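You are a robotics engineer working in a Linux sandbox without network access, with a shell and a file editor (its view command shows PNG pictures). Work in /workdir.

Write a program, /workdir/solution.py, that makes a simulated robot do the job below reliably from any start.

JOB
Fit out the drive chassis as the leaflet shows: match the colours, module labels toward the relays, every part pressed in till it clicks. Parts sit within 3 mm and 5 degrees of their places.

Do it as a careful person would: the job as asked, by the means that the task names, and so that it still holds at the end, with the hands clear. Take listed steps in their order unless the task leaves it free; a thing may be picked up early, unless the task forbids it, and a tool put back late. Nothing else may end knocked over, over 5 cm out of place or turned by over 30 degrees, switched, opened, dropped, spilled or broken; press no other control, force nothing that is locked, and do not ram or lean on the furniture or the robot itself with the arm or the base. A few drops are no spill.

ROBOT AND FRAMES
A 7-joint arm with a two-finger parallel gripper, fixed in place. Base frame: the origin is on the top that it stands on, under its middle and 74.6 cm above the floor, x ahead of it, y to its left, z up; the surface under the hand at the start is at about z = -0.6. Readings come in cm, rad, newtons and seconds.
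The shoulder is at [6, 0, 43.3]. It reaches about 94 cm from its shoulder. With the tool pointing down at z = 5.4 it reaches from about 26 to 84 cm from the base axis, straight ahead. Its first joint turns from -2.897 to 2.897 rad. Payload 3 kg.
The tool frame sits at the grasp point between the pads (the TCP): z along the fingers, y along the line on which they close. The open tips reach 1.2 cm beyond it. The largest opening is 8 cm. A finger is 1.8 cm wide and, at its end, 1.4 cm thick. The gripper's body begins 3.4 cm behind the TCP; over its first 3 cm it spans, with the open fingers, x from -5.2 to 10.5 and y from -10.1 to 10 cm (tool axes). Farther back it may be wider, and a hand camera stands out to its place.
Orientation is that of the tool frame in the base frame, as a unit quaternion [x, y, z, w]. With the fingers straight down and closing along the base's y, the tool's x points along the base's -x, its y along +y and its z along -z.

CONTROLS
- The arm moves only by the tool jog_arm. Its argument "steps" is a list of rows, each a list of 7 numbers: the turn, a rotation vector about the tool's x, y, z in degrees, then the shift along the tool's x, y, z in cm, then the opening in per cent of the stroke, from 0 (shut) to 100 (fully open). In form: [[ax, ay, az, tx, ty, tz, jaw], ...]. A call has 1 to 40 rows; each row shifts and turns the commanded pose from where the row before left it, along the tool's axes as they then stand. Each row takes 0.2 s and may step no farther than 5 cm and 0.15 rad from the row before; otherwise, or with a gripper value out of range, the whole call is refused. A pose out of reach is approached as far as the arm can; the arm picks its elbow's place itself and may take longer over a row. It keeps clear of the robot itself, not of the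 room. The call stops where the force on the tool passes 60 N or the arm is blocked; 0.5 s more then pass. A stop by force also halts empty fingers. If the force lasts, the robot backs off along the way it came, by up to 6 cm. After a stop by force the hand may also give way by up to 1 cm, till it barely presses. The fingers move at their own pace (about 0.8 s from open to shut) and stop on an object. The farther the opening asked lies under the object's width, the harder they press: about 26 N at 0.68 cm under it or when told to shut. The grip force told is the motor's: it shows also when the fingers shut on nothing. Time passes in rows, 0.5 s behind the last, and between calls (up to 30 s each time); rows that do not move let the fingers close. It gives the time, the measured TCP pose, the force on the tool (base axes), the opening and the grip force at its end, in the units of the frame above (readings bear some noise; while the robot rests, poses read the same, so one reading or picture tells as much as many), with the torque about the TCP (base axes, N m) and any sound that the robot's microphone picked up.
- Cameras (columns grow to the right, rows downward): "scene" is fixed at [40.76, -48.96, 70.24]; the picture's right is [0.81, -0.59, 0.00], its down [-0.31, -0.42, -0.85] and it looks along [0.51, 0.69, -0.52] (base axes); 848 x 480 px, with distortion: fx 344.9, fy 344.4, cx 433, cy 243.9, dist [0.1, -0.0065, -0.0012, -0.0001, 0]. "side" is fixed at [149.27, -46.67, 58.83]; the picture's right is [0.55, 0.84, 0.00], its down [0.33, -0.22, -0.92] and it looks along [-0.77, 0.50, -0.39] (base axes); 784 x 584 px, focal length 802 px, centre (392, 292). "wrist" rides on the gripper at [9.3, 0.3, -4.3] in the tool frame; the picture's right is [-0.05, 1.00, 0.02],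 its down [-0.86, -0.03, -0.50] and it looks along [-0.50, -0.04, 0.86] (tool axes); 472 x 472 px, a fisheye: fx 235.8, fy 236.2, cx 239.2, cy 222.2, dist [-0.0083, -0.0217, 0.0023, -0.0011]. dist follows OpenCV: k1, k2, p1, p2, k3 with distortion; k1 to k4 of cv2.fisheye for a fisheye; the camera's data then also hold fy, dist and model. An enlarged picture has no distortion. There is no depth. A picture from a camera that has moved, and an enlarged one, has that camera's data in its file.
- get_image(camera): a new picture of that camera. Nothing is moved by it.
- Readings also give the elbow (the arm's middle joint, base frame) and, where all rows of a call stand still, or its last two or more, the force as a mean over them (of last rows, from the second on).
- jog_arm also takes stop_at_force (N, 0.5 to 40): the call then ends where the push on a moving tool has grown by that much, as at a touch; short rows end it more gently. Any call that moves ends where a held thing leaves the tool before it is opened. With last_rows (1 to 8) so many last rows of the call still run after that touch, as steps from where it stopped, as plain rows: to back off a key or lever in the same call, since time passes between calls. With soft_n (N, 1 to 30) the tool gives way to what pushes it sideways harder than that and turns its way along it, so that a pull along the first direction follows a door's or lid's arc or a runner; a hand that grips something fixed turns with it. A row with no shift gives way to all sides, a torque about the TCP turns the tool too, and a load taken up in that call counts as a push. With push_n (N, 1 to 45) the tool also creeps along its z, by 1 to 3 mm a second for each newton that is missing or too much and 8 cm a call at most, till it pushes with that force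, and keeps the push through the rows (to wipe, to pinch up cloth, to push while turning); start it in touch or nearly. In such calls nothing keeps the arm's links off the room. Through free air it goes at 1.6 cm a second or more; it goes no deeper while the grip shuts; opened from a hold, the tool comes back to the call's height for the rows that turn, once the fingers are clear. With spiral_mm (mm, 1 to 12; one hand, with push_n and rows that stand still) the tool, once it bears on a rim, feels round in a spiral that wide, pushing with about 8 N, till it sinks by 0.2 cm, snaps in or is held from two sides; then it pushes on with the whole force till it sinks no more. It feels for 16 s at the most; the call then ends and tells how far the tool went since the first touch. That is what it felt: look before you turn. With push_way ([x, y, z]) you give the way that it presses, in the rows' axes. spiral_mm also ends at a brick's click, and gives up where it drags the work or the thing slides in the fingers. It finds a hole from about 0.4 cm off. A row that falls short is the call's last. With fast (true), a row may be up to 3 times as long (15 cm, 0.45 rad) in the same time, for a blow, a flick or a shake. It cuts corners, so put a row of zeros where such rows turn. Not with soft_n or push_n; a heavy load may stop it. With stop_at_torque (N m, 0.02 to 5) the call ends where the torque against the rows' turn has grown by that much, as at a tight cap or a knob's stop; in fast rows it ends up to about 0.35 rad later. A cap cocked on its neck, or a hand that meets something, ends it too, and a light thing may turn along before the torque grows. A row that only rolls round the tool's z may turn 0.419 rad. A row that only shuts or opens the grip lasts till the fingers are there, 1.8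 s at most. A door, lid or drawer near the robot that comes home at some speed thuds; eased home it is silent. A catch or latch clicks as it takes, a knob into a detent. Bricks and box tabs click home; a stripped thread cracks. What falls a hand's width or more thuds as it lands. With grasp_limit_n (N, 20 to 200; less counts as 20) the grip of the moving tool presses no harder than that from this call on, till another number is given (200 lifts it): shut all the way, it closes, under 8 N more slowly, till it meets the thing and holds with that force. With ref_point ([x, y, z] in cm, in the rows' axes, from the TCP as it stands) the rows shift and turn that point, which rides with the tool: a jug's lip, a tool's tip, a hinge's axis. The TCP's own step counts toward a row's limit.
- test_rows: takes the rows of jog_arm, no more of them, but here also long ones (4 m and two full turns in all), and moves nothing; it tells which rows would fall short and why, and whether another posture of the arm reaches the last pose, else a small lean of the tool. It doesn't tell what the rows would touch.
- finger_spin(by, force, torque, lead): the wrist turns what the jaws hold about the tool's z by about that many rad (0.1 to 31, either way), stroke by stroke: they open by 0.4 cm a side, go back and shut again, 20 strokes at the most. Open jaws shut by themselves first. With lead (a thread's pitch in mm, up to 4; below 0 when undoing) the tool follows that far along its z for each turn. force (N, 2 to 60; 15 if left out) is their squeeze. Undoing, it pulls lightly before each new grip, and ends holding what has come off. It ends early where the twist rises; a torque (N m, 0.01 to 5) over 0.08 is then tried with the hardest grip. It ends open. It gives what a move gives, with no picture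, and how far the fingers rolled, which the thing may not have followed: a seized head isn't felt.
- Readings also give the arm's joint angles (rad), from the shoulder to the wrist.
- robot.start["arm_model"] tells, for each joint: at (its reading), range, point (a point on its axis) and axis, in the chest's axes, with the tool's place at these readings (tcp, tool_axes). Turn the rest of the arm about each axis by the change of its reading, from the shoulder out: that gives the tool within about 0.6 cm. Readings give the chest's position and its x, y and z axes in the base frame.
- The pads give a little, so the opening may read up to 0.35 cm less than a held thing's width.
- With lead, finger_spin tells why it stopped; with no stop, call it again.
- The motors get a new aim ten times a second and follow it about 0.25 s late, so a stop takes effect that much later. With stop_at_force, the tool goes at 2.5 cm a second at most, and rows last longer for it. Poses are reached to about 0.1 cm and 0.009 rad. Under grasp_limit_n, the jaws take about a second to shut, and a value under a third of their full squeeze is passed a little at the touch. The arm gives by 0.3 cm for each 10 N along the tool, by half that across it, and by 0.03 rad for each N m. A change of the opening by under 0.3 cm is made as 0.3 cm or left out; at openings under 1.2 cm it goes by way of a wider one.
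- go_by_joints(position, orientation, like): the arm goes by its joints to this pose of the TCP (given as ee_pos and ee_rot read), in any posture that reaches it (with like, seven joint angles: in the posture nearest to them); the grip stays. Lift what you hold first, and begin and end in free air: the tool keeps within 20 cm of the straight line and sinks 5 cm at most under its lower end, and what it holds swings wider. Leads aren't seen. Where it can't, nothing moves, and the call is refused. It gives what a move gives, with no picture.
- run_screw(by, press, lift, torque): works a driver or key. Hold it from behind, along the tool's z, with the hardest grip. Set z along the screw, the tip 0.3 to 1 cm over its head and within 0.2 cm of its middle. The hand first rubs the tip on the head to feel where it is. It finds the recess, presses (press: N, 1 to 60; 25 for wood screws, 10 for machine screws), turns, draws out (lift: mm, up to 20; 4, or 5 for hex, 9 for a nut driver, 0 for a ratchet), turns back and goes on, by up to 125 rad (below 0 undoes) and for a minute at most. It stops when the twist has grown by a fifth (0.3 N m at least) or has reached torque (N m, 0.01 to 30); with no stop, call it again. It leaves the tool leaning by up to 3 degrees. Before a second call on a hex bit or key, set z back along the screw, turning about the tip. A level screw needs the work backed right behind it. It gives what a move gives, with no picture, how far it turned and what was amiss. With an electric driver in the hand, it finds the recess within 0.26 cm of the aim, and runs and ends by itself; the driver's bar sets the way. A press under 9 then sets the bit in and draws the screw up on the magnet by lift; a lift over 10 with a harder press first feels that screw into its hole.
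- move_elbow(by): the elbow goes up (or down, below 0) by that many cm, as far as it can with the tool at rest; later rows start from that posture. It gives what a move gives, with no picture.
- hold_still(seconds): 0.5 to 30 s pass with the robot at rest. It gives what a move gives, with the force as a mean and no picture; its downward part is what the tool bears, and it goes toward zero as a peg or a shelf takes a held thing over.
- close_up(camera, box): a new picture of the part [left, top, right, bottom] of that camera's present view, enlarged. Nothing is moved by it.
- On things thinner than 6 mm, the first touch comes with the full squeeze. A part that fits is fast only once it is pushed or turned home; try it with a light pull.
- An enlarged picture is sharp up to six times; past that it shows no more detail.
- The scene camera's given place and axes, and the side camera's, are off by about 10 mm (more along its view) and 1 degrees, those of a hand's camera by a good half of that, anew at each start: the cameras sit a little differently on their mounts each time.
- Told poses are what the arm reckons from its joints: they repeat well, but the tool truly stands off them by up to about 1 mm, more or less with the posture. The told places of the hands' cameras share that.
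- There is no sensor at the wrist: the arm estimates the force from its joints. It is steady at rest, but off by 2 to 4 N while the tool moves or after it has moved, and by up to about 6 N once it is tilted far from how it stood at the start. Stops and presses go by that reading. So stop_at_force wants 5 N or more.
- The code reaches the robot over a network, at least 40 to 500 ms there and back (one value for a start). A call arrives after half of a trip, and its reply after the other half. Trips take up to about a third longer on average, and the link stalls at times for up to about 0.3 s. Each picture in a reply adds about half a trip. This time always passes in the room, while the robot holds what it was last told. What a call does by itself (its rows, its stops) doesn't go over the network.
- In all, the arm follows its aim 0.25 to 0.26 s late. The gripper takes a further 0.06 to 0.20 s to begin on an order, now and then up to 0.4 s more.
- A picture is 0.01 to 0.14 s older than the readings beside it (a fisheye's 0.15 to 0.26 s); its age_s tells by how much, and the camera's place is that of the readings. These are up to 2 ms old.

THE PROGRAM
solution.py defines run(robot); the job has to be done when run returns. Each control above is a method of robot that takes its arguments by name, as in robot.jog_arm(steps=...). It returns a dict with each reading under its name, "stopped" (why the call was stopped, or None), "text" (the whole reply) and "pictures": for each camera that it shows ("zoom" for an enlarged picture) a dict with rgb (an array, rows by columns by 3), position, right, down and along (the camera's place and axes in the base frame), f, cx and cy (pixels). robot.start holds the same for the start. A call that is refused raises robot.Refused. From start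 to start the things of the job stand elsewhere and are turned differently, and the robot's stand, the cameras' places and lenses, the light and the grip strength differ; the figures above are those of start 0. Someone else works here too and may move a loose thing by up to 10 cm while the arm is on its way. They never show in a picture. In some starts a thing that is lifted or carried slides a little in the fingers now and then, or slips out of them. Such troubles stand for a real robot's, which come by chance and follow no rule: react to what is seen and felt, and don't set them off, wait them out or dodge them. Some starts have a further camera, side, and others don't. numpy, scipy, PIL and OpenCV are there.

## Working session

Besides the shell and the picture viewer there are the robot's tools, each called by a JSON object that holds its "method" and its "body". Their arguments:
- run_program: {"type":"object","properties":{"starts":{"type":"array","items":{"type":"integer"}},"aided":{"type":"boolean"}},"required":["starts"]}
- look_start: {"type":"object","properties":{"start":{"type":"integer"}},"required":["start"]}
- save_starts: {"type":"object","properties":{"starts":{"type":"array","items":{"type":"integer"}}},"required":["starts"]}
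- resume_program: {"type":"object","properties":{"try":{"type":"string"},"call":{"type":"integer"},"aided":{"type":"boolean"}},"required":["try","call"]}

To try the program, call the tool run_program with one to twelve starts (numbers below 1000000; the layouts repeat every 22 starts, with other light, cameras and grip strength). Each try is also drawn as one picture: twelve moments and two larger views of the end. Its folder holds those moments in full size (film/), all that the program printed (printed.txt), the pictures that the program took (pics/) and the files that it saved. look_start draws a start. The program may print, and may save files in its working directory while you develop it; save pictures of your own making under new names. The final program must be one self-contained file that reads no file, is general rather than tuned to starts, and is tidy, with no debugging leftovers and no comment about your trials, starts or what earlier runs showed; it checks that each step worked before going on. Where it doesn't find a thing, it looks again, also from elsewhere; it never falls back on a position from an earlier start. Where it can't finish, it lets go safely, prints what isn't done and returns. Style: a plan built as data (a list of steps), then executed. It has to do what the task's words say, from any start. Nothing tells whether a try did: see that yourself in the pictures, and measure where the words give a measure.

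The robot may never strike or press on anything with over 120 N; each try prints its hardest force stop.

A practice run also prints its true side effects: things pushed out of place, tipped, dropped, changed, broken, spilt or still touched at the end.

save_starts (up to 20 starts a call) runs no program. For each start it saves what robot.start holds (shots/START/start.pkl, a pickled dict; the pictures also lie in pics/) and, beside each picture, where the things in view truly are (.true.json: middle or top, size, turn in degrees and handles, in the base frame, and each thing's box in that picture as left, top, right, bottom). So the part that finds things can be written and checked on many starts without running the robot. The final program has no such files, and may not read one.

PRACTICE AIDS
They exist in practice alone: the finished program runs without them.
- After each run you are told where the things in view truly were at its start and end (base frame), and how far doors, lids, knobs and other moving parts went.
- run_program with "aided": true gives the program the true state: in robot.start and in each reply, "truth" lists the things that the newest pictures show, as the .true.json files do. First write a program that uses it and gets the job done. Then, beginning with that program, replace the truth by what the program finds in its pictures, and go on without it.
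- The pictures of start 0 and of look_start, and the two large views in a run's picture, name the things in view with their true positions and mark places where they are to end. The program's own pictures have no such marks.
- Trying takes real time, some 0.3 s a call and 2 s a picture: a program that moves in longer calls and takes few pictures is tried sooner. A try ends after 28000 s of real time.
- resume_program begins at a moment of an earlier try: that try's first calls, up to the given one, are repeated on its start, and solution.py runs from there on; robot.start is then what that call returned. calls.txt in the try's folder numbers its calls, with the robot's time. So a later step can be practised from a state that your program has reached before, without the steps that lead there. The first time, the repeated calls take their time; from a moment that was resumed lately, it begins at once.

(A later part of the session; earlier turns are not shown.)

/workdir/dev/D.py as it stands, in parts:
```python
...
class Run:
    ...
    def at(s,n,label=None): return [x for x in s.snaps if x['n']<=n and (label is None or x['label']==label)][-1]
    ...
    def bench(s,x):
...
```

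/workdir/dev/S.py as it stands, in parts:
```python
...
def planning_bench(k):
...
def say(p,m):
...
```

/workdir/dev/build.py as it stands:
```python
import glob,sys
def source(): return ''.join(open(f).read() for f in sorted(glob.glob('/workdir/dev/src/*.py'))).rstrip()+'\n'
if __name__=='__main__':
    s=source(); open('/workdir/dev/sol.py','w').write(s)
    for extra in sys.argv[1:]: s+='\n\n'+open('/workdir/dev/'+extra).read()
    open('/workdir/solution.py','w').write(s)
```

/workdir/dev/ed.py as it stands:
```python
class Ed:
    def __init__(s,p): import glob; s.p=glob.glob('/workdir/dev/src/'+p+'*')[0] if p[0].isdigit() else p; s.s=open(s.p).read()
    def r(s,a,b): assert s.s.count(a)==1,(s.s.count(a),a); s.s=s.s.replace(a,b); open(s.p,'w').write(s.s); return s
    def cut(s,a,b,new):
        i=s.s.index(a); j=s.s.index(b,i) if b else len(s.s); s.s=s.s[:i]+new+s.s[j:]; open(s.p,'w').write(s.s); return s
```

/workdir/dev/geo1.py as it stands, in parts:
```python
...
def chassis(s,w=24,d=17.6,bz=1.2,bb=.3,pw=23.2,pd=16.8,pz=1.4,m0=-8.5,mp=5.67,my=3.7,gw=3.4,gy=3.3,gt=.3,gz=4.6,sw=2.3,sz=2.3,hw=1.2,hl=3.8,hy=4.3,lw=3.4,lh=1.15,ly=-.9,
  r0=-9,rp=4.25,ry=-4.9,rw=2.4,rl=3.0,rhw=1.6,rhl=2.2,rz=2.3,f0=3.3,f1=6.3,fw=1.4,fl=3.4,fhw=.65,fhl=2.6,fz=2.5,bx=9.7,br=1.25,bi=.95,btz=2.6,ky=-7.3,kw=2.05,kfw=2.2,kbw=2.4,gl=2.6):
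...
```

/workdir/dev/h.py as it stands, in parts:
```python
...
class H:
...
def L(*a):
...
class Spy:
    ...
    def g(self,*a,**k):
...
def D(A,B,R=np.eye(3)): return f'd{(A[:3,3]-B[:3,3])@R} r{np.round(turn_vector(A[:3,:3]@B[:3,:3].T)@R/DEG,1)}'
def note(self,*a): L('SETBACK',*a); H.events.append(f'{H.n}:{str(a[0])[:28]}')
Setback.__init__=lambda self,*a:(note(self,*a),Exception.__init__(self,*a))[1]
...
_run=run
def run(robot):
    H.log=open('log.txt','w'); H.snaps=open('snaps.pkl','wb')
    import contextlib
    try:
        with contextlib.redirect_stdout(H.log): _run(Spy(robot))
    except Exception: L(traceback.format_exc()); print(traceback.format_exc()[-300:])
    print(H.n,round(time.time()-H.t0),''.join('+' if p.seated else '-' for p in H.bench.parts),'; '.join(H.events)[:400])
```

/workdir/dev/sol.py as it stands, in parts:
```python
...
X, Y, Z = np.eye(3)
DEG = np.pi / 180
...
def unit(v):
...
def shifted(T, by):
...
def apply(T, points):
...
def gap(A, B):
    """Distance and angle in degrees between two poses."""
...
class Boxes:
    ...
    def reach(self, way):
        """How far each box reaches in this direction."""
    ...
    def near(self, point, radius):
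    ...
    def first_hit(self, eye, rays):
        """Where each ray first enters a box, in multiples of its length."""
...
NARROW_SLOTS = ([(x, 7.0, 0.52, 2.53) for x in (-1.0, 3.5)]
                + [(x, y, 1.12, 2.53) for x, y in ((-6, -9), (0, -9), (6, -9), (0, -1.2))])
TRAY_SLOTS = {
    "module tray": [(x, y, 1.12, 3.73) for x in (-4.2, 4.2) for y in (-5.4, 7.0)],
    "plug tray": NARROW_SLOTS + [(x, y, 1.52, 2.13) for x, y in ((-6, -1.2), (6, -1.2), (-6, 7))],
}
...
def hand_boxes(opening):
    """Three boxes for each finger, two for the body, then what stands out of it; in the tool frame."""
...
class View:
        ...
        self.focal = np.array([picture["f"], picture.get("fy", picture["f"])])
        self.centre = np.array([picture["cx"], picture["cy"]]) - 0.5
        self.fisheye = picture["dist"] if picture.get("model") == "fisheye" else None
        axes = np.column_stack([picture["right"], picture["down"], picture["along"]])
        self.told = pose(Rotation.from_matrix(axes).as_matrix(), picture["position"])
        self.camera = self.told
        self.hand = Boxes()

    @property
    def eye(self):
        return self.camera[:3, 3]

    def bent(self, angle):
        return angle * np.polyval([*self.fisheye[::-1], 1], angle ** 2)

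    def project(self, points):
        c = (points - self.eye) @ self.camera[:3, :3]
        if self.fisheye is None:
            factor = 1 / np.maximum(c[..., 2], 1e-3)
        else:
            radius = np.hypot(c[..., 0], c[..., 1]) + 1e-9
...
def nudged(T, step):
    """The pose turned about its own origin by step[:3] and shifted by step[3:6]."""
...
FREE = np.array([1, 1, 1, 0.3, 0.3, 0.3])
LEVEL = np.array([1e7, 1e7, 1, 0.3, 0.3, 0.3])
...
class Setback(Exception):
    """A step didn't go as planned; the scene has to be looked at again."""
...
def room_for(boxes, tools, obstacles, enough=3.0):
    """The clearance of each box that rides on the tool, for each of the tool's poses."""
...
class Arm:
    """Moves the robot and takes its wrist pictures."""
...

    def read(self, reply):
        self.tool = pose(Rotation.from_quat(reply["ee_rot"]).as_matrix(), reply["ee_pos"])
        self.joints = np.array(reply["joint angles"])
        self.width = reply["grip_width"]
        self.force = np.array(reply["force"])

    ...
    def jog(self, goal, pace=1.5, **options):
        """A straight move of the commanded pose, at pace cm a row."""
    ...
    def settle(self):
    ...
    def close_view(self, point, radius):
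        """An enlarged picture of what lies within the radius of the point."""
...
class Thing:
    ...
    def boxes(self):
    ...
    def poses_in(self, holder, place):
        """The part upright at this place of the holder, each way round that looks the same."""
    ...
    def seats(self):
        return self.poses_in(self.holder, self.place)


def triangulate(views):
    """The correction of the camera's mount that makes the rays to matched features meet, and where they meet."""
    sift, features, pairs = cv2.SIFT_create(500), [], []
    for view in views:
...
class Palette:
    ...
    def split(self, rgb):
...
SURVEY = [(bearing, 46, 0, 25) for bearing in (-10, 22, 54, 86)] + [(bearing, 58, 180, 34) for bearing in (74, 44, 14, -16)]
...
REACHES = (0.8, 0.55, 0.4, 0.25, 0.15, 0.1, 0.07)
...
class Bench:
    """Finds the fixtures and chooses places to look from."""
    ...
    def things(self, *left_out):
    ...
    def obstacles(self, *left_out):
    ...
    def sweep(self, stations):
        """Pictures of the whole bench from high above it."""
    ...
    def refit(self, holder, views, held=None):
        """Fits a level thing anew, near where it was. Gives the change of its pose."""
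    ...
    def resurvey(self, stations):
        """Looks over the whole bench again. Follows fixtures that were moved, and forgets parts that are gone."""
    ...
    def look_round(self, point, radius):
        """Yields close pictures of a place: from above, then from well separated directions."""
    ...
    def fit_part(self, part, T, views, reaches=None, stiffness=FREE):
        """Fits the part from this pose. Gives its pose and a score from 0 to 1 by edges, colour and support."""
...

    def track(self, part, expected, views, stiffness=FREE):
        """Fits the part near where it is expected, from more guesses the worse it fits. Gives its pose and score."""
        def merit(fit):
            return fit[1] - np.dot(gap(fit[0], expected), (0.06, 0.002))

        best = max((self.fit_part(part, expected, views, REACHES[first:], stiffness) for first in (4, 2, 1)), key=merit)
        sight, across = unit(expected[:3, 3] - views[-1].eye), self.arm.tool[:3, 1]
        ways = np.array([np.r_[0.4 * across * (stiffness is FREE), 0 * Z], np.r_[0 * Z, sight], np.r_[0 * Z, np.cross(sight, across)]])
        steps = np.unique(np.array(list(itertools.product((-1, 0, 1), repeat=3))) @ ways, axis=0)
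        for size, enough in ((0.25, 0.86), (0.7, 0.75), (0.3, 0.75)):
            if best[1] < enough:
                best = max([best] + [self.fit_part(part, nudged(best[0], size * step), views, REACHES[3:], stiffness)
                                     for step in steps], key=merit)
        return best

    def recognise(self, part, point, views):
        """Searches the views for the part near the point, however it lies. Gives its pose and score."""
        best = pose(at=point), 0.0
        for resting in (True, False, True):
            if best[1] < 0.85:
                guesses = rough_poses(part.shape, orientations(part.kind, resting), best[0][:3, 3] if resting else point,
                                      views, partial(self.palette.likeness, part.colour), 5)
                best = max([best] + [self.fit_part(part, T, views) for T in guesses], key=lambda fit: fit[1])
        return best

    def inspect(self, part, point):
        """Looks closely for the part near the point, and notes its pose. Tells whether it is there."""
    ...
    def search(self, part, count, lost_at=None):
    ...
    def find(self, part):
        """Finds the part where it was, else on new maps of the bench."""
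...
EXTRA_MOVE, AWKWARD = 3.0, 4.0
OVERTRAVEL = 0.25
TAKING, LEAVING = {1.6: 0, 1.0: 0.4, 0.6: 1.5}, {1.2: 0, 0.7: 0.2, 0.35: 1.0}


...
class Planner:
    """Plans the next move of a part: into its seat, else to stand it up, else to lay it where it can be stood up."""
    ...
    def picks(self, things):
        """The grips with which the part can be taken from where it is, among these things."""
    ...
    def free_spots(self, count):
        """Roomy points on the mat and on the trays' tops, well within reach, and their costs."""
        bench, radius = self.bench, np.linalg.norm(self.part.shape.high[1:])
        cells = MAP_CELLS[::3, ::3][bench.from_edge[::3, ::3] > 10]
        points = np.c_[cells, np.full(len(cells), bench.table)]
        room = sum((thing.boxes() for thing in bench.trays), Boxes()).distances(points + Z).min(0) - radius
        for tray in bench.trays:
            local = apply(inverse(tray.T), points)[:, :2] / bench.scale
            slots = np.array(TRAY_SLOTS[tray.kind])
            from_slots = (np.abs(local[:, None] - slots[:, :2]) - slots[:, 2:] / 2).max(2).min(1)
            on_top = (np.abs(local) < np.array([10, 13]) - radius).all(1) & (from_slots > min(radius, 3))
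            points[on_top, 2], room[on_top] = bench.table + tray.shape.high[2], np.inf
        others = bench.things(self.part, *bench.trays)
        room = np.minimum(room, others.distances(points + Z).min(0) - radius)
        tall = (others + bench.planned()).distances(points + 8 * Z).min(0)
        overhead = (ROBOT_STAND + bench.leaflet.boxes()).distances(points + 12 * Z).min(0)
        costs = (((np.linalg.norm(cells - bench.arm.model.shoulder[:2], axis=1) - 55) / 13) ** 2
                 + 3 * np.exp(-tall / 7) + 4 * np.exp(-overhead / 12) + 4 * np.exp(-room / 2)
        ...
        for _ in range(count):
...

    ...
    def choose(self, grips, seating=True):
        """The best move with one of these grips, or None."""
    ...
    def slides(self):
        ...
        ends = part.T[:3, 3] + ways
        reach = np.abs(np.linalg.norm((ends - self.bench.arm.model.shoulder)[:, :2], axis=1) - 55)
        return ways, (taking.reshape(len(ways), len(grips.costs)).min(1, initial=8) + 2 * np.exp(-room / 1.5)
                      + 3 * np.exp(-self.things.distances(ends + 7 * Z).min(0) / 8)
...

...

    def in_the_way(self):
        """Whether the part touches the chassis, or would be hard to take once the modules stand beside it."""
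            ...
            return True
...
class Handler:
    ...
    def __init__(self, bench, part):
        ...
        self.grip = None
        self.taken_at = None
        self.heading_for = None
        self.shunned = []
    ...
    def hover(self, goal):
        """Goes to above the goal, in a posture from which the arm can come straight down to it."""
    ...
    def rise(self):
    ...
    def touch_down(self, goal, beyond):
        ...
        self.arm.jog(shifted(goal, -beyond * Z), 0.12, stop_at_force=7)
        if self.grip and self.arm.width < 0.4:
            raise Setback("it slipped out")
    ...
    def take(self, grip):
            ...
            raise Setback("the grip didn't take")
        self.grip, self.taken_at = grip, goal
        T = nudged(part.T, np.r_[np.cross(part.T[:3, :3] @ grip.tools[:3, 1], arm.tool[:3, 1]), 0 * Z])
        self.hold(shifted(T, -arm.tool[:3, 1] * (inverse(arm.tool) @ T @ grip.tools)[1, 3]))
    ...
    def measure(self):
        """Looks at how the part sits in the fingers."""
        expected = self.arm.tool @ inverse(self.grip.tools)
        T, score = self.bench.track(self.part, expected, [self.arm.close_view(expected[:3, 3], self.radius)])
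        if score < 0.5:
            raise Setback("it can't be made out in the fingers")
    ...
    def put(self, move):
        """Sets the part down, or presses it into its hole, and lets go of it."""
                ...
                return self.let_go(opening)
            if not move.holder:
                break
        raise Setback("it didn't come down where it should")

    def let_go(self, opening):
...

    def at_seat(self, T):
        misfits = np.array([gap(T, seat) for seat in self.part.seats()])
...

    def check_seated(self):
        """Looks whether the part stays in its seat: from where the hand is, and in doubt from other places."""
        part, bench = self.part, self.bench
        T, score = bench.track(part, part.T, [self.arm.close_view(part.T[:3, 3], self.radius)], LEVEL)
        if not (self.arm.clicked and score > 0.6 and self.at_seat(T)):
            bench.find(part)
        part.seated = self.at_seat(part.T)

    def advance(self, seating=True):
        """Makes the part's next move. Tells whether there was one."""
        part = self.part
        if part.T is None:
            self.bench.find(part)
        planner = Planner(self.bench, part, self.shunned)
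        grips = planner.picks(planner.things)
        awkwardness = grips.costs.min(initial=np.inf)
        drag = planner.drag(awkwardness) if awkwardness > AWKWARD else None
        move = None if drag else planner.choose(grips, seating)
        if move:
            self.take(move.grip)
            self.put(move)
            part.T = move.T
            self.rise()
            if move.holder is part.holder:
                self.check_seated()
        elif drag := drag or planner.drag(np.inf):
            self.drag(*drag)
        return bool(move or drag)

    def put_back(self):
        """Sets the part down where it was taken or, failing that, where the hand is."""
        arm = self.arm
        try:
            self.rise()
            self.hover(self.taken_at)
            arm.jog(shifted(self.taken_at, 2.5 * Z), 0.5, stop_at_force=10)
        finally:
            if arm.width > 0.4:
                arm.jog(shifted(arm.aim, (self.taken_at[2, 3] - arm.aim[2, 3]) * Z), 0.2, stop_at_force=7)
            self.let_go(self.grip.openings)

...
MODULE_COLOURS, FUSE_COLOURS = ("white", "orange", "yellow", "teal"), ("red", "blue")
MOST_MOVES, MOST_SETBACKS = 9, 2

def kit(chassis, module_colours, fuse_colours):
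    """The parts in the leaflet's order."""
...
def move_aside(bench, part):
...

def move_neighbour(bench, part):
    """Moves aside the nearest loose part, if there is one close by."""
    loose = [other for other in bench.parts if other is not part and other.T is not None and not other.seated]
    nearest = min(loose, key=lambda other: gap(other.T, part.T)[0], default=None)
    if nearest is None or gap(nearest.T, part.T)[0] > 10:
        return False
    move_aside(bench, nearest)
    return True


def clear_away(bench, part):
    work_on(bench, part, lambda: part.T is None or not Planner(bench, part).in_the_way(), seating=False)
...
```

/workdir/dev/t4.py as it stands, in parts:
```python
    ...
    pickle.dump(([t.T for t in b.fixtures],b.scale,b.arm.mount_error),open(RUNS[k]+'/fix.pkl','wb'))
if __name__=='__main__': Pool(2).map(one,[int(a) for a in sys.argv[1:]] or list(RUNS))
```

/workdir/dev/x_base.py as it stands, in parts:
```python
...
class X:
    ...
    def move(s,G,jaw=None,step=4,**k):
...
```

View /workdir/pics/m1.png

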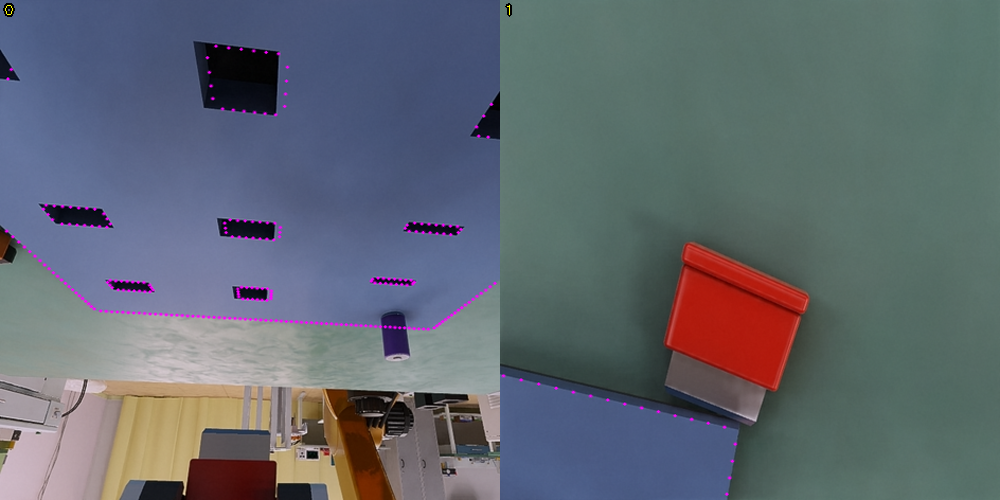

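```bash
cd /workdir/dev; export OMP_NUM_THREADS=1 OPENBLAS_NUM_THREADS=1; cat > pushes.py <<'E'
import sys,re,numpy as np
for r in sys.argv[1:]:
    out=''; seq=[]
    for l in open(f'/workdir/runs/{r}/log.txt'):
        if 'PLAN' in l: name=l.split('PLAN ')[1]; name=[k for k in('module','plug','relay','fuse','battery') if k in name][0][0]; seat='seat' in l
        m=re.search(r'\. jog (\d+) (7 )?\[(.*?)\] F \[(.*?)\]',l)
        if m:
            if m[2]: seq=[]
            seq.append(np.array((m[3]+' '+m[4]).split(),float))
        if '  push' in l and seat:
            s=np.array(seq); w=l.split()
            out+='%s%.0f/%.2f/%.2f%s '%(name,float(w[5]),np.linalg.norm(s[0,:2]-s[-1,:2]),np.linalg.norm(s[:,:2]-s[-1,:2],axis=1).max(),'' if w[3]=='True' else '!'+w[7])
    print(r[-4:],out)
E
python3 pushes.py 015_start{111,116,117,119}; grep -n "left 0.41" /workdir/runs/015_start116/log.txt; ./lg 015_start116 775 798 | grep -vP "truth (?!teal t)" | cut -c1-130 | tail -22
```

```text
t111 m32/0.02/0.03 m17/0.03/0.04 m31/0.06/0.06 m33/0.04/0.05 p34/0.02/0.05 p36/0.05/0.06 p33/0.06/0.06 p34/0.02/0.05 r28/0.08/0.10 r32/0.15/0.15 r29/0.13/0.15 f23/0.07/0.07 f27/0.02/0.04 b32/0.01/0.05 
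t116 m29/0.04/0.04 m30/0.03/0.04 m25/0.04/0.04 m29/0.03/0.04 p15/0.04/0.09 p9/0.05/0.05 p10/0.05/0.06 p18/0.13/0.13 r38/0.16/0.16 r32/0.14/0.14 r36/0.10/0.10 f26/0.14/0.14 f14/0.08/0.08 b2/0.00/0.00 
t117 m10/0.02/0.02 m14/0.02/0.02 m11/0.04/0.05 p14/0.08/0.09 p15/0.02/0.02 p15/0.05/0.05 r17/0.08/0.09 r32/0.11/0.11 r19/0.03/0.05 f33/0.09/0.11 f21/0.04/0.04 b15/0.04/0.04 
t119 m25/0.05/0.05 m26/0.03/0.03 m32/0.03/0.06 m31/0.05/0.07 p19/0.07/0.07 p17/0.17/0.17 p14/0.09/0.10 p16/0.08/0.10 r18/0.10/0.10 r22/0.05/0.06 r28/0.09/0.10 f14/0.05/0.05 f22/0.13/0.13 b3/0.00/0.00 
995:[790]   push True True peak 17.5 left 0.41
[784] . jog 1 [40.78 38.46 10.41] F [-2. 1. 6.] w 1.4 68 
[785] truth teal terminal plug (40.8, 38.5, 8.7) -64.0 3
[785] . jog 1 [40.76 38.5 10.38] F [-3. -1. 9.] w 1.4 68 
[786] truth teal terminal plug (40.7, 38.5, 8.6) -64.0 2
[786] . jog 1 [40.7 38.5 10.24] F [-6. -4. 14.] w 1.4 68 
[787] . jog 1 [40.7 38.5 10.23] F [-7. -4. 18.] w 1.4 68 
[788] truth teal terminal plug (40.7, 38.4, 8.2) -64.0 2
[788] . jog 1 [40.66 38.48 9.81] F [-1. 2. 7.] w 1.4 68 heard: snap
[789] . jog 1 [40.67 38.49 9.81] F [-2. -0. 12.] w 1.4 68 
[790] . jog 2 [40.67 38.49 9.81] F [-0. 1. 4.] w 1.4 68 
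[790] push True True peak 17.5 left 0.41
[791] . jog 1 [40.67 38.49 9.8 ] F [-0. 0. -1.] w 2.74 0 
[791] let go at [40.6 38.42 8.54] up[-0. -0. 1.] in holder [0.1 0.11 0.43] click True
[792] . jog 6 [40.7 38.43 11.65] F [-2. 1. -0.] w 2.74 0 
[793] . jog 3 [40.69 38.48 14.66] F [-2. 1. -0.] w 2.74 0 
[794] CHECK teal plug True 0.96
[794] DRAG relay K1 5.3 None
[794] PLAN relay K1 z-7/-7 o1.6 w4.02>lie:17 tcp[ 0.8 -0.04 -0.01] to[63. 4. 2.96] 949
[795] . jog 1 [40.69 38.48 14.64] F [-2. 1. -0.] w 5.62 0 
[796] . go_ 0 [34.68 39.78 13.58] F [-1. 1. -0.] w 5.62 0 
[797] . go_ 0 [28.71 40.11 12.61] F [-1. -2. 1.] w 5.62 0 
[798] . go_ 0 [23.15 39.63 11.8 ] F [-1. 0. -1.] w 5.62 0 
```

```bash
cd /workdir/dev; export OMP_NUM_THREADS=1 OPENBLAS_NUM_THREADS=1; python3 - <<'E'
from ed import Ed
Ed('20').r("(6, -9), (0, -1.2))","(6, -9), (0, -1.5))").r("((-6, -1.2), (6, -1.2), (-6, 7))","((-6, -1.5), (6, -1.5), (-6, 7))")
Ed('70').cut("        best = max((self.fit_part(part, expected, views, REACHES[first:]","    def recognise",'''        def around(T, shift, angle, count):
            sight, across = unit(T[:3, 3] - views[-1].eye), self.arm.tool[:3, 1]
            ways = np.c_[[angle * across * (stiffness is FREE), 0 * Z, 0 * Z], [0 * Z, shift * sight, shift * np.cross(sight, across)]]
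            steps = np.unique(np.array(list(itertools.product(range(-count, count + 1), repeat=3))) @ ways, axis=0)
            return [self.fit_part(part, nudged(T, step), views, REACHES[4 - count:], stiffness) for step in steps]

        best = max((self.fit_part(part, expected, views, REACHES[first:], stiffness) for first in (4, 2, 1)), key=merit)
        for shift, enough in ((0.25, 0.86), (0.7, 0.75)):
            if best[1] < enough:
                best = max([best] + around(best[0], shift, 0.4 * shift, 1), key=merit)
        if best[1] < 0.75 and slid:
            best = max([best] + around(expected, 0.3 * part.shape.high[2], 0.2, 3), key=merit)
        return best if best[1] > 0.86 else max([best] + around(best[0], 0.3, 0.12, 1), key=merit)

''').r("def track(self, part, expected, views, stiffness=FREE):","def track(self, part, expected, views, stiffness=FREE, slid=False):")
Ed('85').r("""        T, score = self.bench.track(self.part, expected, [self.arm.close_view(expected[:3, 3], self.radius)])
""","""        T, score = self.bench.track(self.part, expected, [self.arm.close_view(expected[:3, 3], self.radius)], slid=True)
""")
E
cat > t12.py <<'E'
from D import *
r=Run('015_start117'); x=r.at(183,'measure'); b,p,v=r.bench(x)
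t=time.time(); T,s=b.track(p,x['T'],v,slid=True); print(s,gap(T,x['T']),T[:3,3],time.time()-t)
# synthetic: wrong expectation
rng=np.random.default_rng(0)
for name in ('015_start111','015_start119'):
  r=Run(name)
  for x in [s for s in r.snaps if s['label']=='measure'][::3]:
    b,p,v=r.bench(x); T0,s0=b.track(p,x['T'],v); a=b.arm.tool
    d=rng.uniform(.4,1)*(2.5 if p.kind=='module' else 1.2); an=rng.uniform(0,2*np.pi); rot=rng.normal()*.2
    E=nudged(T0,np.r_[rot*a[:3,1],d*(np.cos(an)*a[:3,0]+np.sin(an)*a[:3,2])])
    t=time.time(); T,s=b.track(p,E,v,slid=True); g=gap(T,T0)
    print(p.kind[0],'%.1f/%.0f %.2f>%.2f'%(d,rot/DEG,s0,s),'ok' if g[0]<.08 and g[1]<3 else 'BAD %.2f %.0f'%g,'%.0fs'%(time.time()-t),end=' | ')
E
python3 t12.py
```

```text
0.9275340767984352 (np.float64(1.6528351141019362), np.float64(9.100165701398888)) [55.209 39.898 10.888] 5.945713043212891
m 2.0/7 0.91>0.91 ok 5s | m 1.0/4 0.82>0.82 BAD 0.11 2 5s | m 1.9/-8 0.92>0.93 ok 6s | m 2.4/0 0.94>0.93 ok 7s | m 2.3/-14 0.97>0.97 BAD 0.13 3 5s | m 1.3/-4 0.93>0.93 ok 7s | p 0.7/-1 0.95>0.95 BAD 0.18 3 0s | p 0.6/4 0.95>0.95 BAD 0.14 2 0s | p 0.9/-9 0.95>0.89 BAD 0.16 2 0s | p 1.2/3 0.94>0.95 BAD 0.19 6 1s | r 1.0/-2 0.97>0.91 BAD 0.11 1 0s | r 1.0/4 0.96>0.91 BAD 0.64 2 0s | r 0.8/9 0.97>0.98 BAD 0.11 1 0s | r 0.7/17 0.96>0.87 BAD 0.05 5 0s | f 0.9/3 0.92>0.92 BAD 0.10 0 1s | f 1.1/22 0.92>0.94 ok 7s | m 1.1/4 0.93>0.92 ok 1s | m 1.4/8 0.96>0.96 ok 7s | m 1.5/5 0.91>0.91 ok 7s | p 1.1/-8 0.92>0.93 BAD 0.14 1 5s | p 0.8/20 0.95>0.94 ok 1s | p 0.9/-3 0.95>0.97 ok 0s | p 0.6/7 0.93>0.96 BAD 0.09 2 0s | p 0.6/8 0.94>0.95 ok 0s | r 0.8/21 0.93>0.91 ok 1s | r 1.2/11 0.94>0.97 BAD 0.19 2 0s | r 1.0/2 0.97>0.97 ok 1s | r 1.0/-13 0.96>0.96 ok 1s | f 1.0/7 0.94>0.94 ok 1s | f 1.0/19 0.78>0.82 BAD 0.15 4 6s |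 b 0.5/-5 0.87>0.87 BAD 0.14 2 0s | 
```

```bash
cd /workdir/dev; export OMP_NUM_THREADS=1 OPENBLAS_NUM_THREADS=1; python3 - <<'E'
from ed import Ed
Ed('70').r("""            if best[1] < enough:
                best = max([best] + around(best[0], shift""","""            if best[1] < enough or gap(best[0], expected)[0] > 0.3:
                best = max([best] + around(best[0], shift""")
Ed('80').r("""        reach = np.abs(np.linalg.norm((ends - self.bench.arm.model.shoulder)[:, :2], axis=1) - 55)
""","""        reach, before = (np.abs(np.linalg.norm((at - self.bench.arm.model.shoulder)[..., :2], axis=-1) - EASY_REACH)
                         for at in (ends, part.T[:3, 3]))
        reach[reach > max(24, before - 1.5)] = np.inf
""").r("axis=1) - 55) / 13)","axis=1) - EASY_REACH) / 13)").r("OVERTRAVEL = 0.25\n","OVERTRAVEL = 0.25\nEASY_REACH = 55\n").r("""    def in_the_way(self):""",'''    def blocker(self):
        """The loose part that is most in the way of taking this one, if any is near."""
        part = self.part
        loose = [other for other in self.bench.parts if other is not part and other.T is not None
                 and not other.seated and gap(other.T, part.T)[0] < 15]
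        grips = self.picks(self.bench.things(part, *loose))
        if not len(grips.costs):
            return min(loose, key=lambda other: gap(other.T, part.T)[0], default=None)
        grip = grips[grips.costs.argmin()]
        return min(loose, key=lambda other: room_for(hand_boxes(grip.openings), part.T @ grip.tools, other.boxes()).min(), default=None)

    def in_the_way(self):''')
e=Ed('85')
e.r("""            if not move.holder:
                break
""","")
e.cut("    def check_seated(self):",None,'''    def check_seated(self):
        """Looks whether the part stays in its seat: from where the hand is, and in doubt from other places."""
        part, bench = self.part, self.bench
        T, score = bench.track(part, part.T, [self.arm.close_view(part.T[:3, 3], self.radius)], LEVEL)
        if not (self.arm.clicked and score > 0.6 and part.at_seat(T)):
            bench.find(part)
        part.seated = part.at_seat(part.T)

    def carry_out(self, move):
        if not self.grip:
            self.take(move.grip)
        self.put(move)
        self.part.T = move.T
        self.rise()
        if move.holder is self.part.holder:
            self.check_seated()

    def advance(self, seating):
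        """Makes the part's next move. Tells whether there was one."""
        if self.part.T is None:
            self.bench.find(self.part)
        planner = Planner(self.bench, self.part, self.shunned)
        grips = self.grip[None] if self.grip else planner.picks(planner.things)
        awkwardness = 0 if self.grip else grips.costs.min(initial=np.inf)
        drag = planner.drag(awkwardness) if awkwardness > AWKWARD else None
        if move := None if drag else planner.choose(grips, seating):
            self.carry_out(move)
        elif self.grip:
            raise Setback("there is nowhere to put it")
        elif drag := drag or planner.drag(np.inf):
            self.drag(*drag)
        return bool(move or drag)

    def put_back(self):
        """Sets the part down where it was taken or, failing that, where the hand is."""
        arm = self.arm
        try:
            self.hover(self.taken_at)
            arm.jog(shifted(self.taken_at, 3 * Z), 0.5, stop_at_force=10)
        finally:
            if arm.holding:
                arm.jog(shifted(arm.aim, (self.taken_at[2, 3] - arm.aim[2, 3]) * Z), 0.2, stop_at_force=7)
            self.let_go(self.grip.openings)
        self.rise()

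    def recover(self):
        """After a setback: takes the hand up, and goes on with the same grip once or else finds the part again."""
        arm, bench, part = self.arm, self.bench, self.part
        arm.settle()
        if self.grip and not arm.holding:
            self.let_go(0)
            part.T = shifted(part.T, (1 - bench.obstacles(part).first_hit(part.T[:3, 3], -Z[None]).clip(0, 40)) * Z)
        elif self.heading_for is not None:
            self.shunned.append(self.heading_for)
        self.heading_for = None
        self.rise()
        if self.grip and self.fresh_grip:
            self.fresh_grip = False
            return self.measure()
        if self.grip:
            self.put_back()
            bench.resurvey(SURVEY)
        bench.find(part)


''')
e.cut("    def at_seat(self, T):","    def check_seated","")
e.r("""        self.grip, self.taken_at = grip, goal
""","""        self.grip, self.taken_at, self.fresh_grip = grip, goal, True
""").r("""        self.taken_at = None
""","""        self.fresh_grip = False
        self.taken_at = None
""").r("if self.grip and self.arm.width < 0.4:","if self.grip and not self.arm.holding:")
e.r('''        """Looks at how the part sits in the fingers."""
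''','''        """Looks at how the part sits in the fingers."""
        if not self.arm.holding:
            raise Setback("it slipped out")
''')
Ed('50').r("""        return self.poses_in(self.holder, self.place)
""","""        return self.poses_in(self.holder, self.place)

    def at_seat(self, T):
        distance, angle = np.min([gap(T, seat) for seat in self.seats()], axis=0)
        return distance < 0.3 and (angle < 5 or self.kind == "battery" and T[2, 2] > np.cos(5 * DEG))
""")
Ed('40').r("""    def read(self, reply):""","""    @property
    def holding(self):
        return self.opening == 0 and self.width > 0.3

    def read(self, reply):""")
e=Ed('90')
e.r("MOST_MOVES, MOST_SETBACKS = 9, 2","MOST_MOVES, MOST_SETBACKS = 16, 6")
e.cut("def move_neighbour","def clear_away",'''def move_neighbour(bench, part):
    """Moves aside a loose part that keeps the hand from this one. Tells whether there was one."""
    blocker = Planner(bench, part).blocker()
    if blocker:
        move_aside(bench, blocker)
    return bool(blocker)


''')
e.cut("def run(robot)",None,'''def review(bench):
    """Looks over the chassis, and closely at any part that doesn't show in its seat."""
    views = list(itertools.islice(bench.look_round(apply(bench.chassis.T, 5 * Z), 12), 3))
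    bench.refit(bench.chassis, views)
    for part in bench.parts:
        if part.seated:
            T, score = bench.fit_part(part, part.T, views)
            if not (score > 0.6 and part.at_seat(T)):
                part.seated = bench.inspect(part, part.T[:3, 3]) and part.at_seat(part.T)


def withdraw(bench):
    bench.arm.grip(Arm.STROKE)
    bench.sweep(SURVEY[1:2])


def run(robot):
    bench = Bench(Arm(robot))
    bench.parts = kit(bench.chassis, MODULE_COLOURS, FUSE_COLOURS)
    fitting = [(fit, part) for part in bench.parts]
    plan = [(Bench.find_fixtures,), (Bench.find_parts,), *[(clear_away, part) for part in bench.parts[1:]],
            *fitting, (review,), *fitting, (withdraw,)]
    try:
        for step, *arguments in plan:
            step(bench, *arguments)
    except Setback as why:
        print(f"Stopped: {why}")
    missing = [part.name for part in bench.parts if not part.seated]
    print("Not done: " + ", ".join(missing) if missing else "All parts are in.")
''')
h=Ed('h.py')
h.r("def note(self,*a): L('SETBACK',*a); H.events.append(f'{H.n}:{str(a[0])[:28]}')","def note(self,*a): L('SETBACK',*a); H.events.append(f'{H.n}'+('s' if 'left the tool' in a[0] else 'R' if 'refused' in a[0] else ':'+str(a[0])[-16:]))")
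h.r("'; '.join(H.events)[:400]","' '.join(H.events)[:300]")
E
python3 t12.py | tr '|' '\n' | grep -c BAD; python3 t12.py | tr '|' '\n' | grep -E "BAD (0\.[2-9]|[1-9])"; cat > t10.py <<'E'
from S import *
from multiprocessing import Pool
def step(b,p,seating):
    pl=Planner(b,p); g=pl.picks(pl.things); a=g.costs.min(initial=np.inf)
    d=pl.drag(a) if a>AWKWARD else None
    m=None if d else pl.choose(g,seating)
    if m: s=say(p,m); p.T=m.T; p.seated=m.holder is p.holder; return s+' '
    d=d or pl.drag(np.inf)
    if d: p.T=shifted(p.T,d[1]); return 'DRAG%.0f '%np.linalg.norm(d[1])
    o=pl.blocker() if seating else None
    return f'[{o.name} {step(b,o,False)}]' if o else 'NONE '
def one(k):
    if '_' in k:
        from D import Run
        r=Run(k); b=r.bench([x for x in r.snaps if x['label']=='plan'][0])[0]
    else: b=planning_bench(int(k))
    t=time.time(); out=f'{k} '
    for p in b.parts[1:]:
        for it in range(4):
            if Planner(b,p).in_the_way(): out+=f'({p.name} {step(b,p,False)})'
    for p in b.parts:
        out+=f'|{p.kind[0].upper()} '
        for it in range(5):
            out+=step(b,p,True)
            if p.seated or out.endswith('NONE '): break
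        p.T=p.seats()[0]; p.seated=True
    import re
    print(re.sub(r'y-(29|30)/\+60>stand','U',re.sub(r'[xy][+-][0-8]/[+-][0-8]>','',out)).replace('seat:','S'),round(time.time()-t),flush=True)
if __name__=='__main__': Pool(2).map(one,sys.argv[1:],1)
E
python3 t10.py 110 131 129 118
```

```text
14
 r 1.0/4 0.96>0.95 BAD 0.51 3 0s 
 r 1.2/11 0.94>0.94 BAD 0.33 1 1s 
131 (red fuse DRAG4 )(red fuse DRAG4 )|M S1 |M lie:12 U:6 S1 |M U:7 S1 |M S1 |P z+30/+30!>lie:27 U:7 S1 |P y+14/+15>lie:14 U:7 S1 |P S1 |P y+15/+15>lie:14 U:7 S1 |R S1 |R S3 |R S3 |F lie:19 y-40/+45>slot:12 S4 |F DRAG9 y+11/+10>lie:19 y-40/+45>slot:12 S4 |B S3  26
110 |M U:7 S1 |M DRAG6 U:8 S1 |M lie:12 U:6 S1 |M lie:12 U:6 S1 |P lie:14 U:9 S1 |P S1 |P DRAG3 lie:14 U:9 S1 |P DRAG3 U:10 S1 |R S1 |R y-16/-15>lie:16 U:8 S2 |R DRAG9 z-22/-22!>lie:20 U:8 S2 |F DRAG2 z-3/+4>lie:25 y+48/-37>slot:12 S4 |F lie:17 y+48/-37>slot:11 S3 |B y+15/+14>S3  38
129 (relay K3 z-1/+0>lie:16 )|M DRAG9 x+7/+22>S4 |M S2 |M U:7 S1 |M S1 |P lie:17 U:9 S1 |P lie:15 U:9 S1 |P S2 |P lie:15 U:9 S1 |R S2 |R DRAG7 lie:14 U:8 S2 |R U:8 S2 |F y-24/+60>slot:12 S5 |F lie:18 y-25/+60>slot:11 S4 |B S3  27
118 |M S1 |M S1 |M U:7 S1 |M S2 |P U:8 S1 |P y-22/-22!>lie:15 y+52/-37>stand:7 S1 |P S1 |P lie:13 y-37/+52>stand:7 S1 |R DRAG8 y+45/-45>stand:10 S1 |R S2 |R S2 |F DRAG8 y+48/-37>slot:12 S4 |F y+25/+25>lie:20 y-33/+52>slot:11 S3 |B S2  20
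```

```bash
cd /workdir/dev; export OMP_NUM_THREADS=1 OPENBLAS_NUM_THREADS=1; python3 - <<'E'
from ed import Ed
Ed('80').r("max(24, before - 1.5)","max(24, before - 3)")
E
python3 t10.py 110 | grep -o "|R.*"; python3 build.py h.py
```

```text
|R S1 |R y-16/-15>lie:16 U:8 S2 |R DRAG12 DRAG10 y+24/+23>lie:14 U:8 S2 |F DRAG2 z-3/+4>lie:25 y+48/-37>slot:12 S4 |F lie:17 y+48/-37>slot:11 S3 |B y+15/+14>S3  38
```

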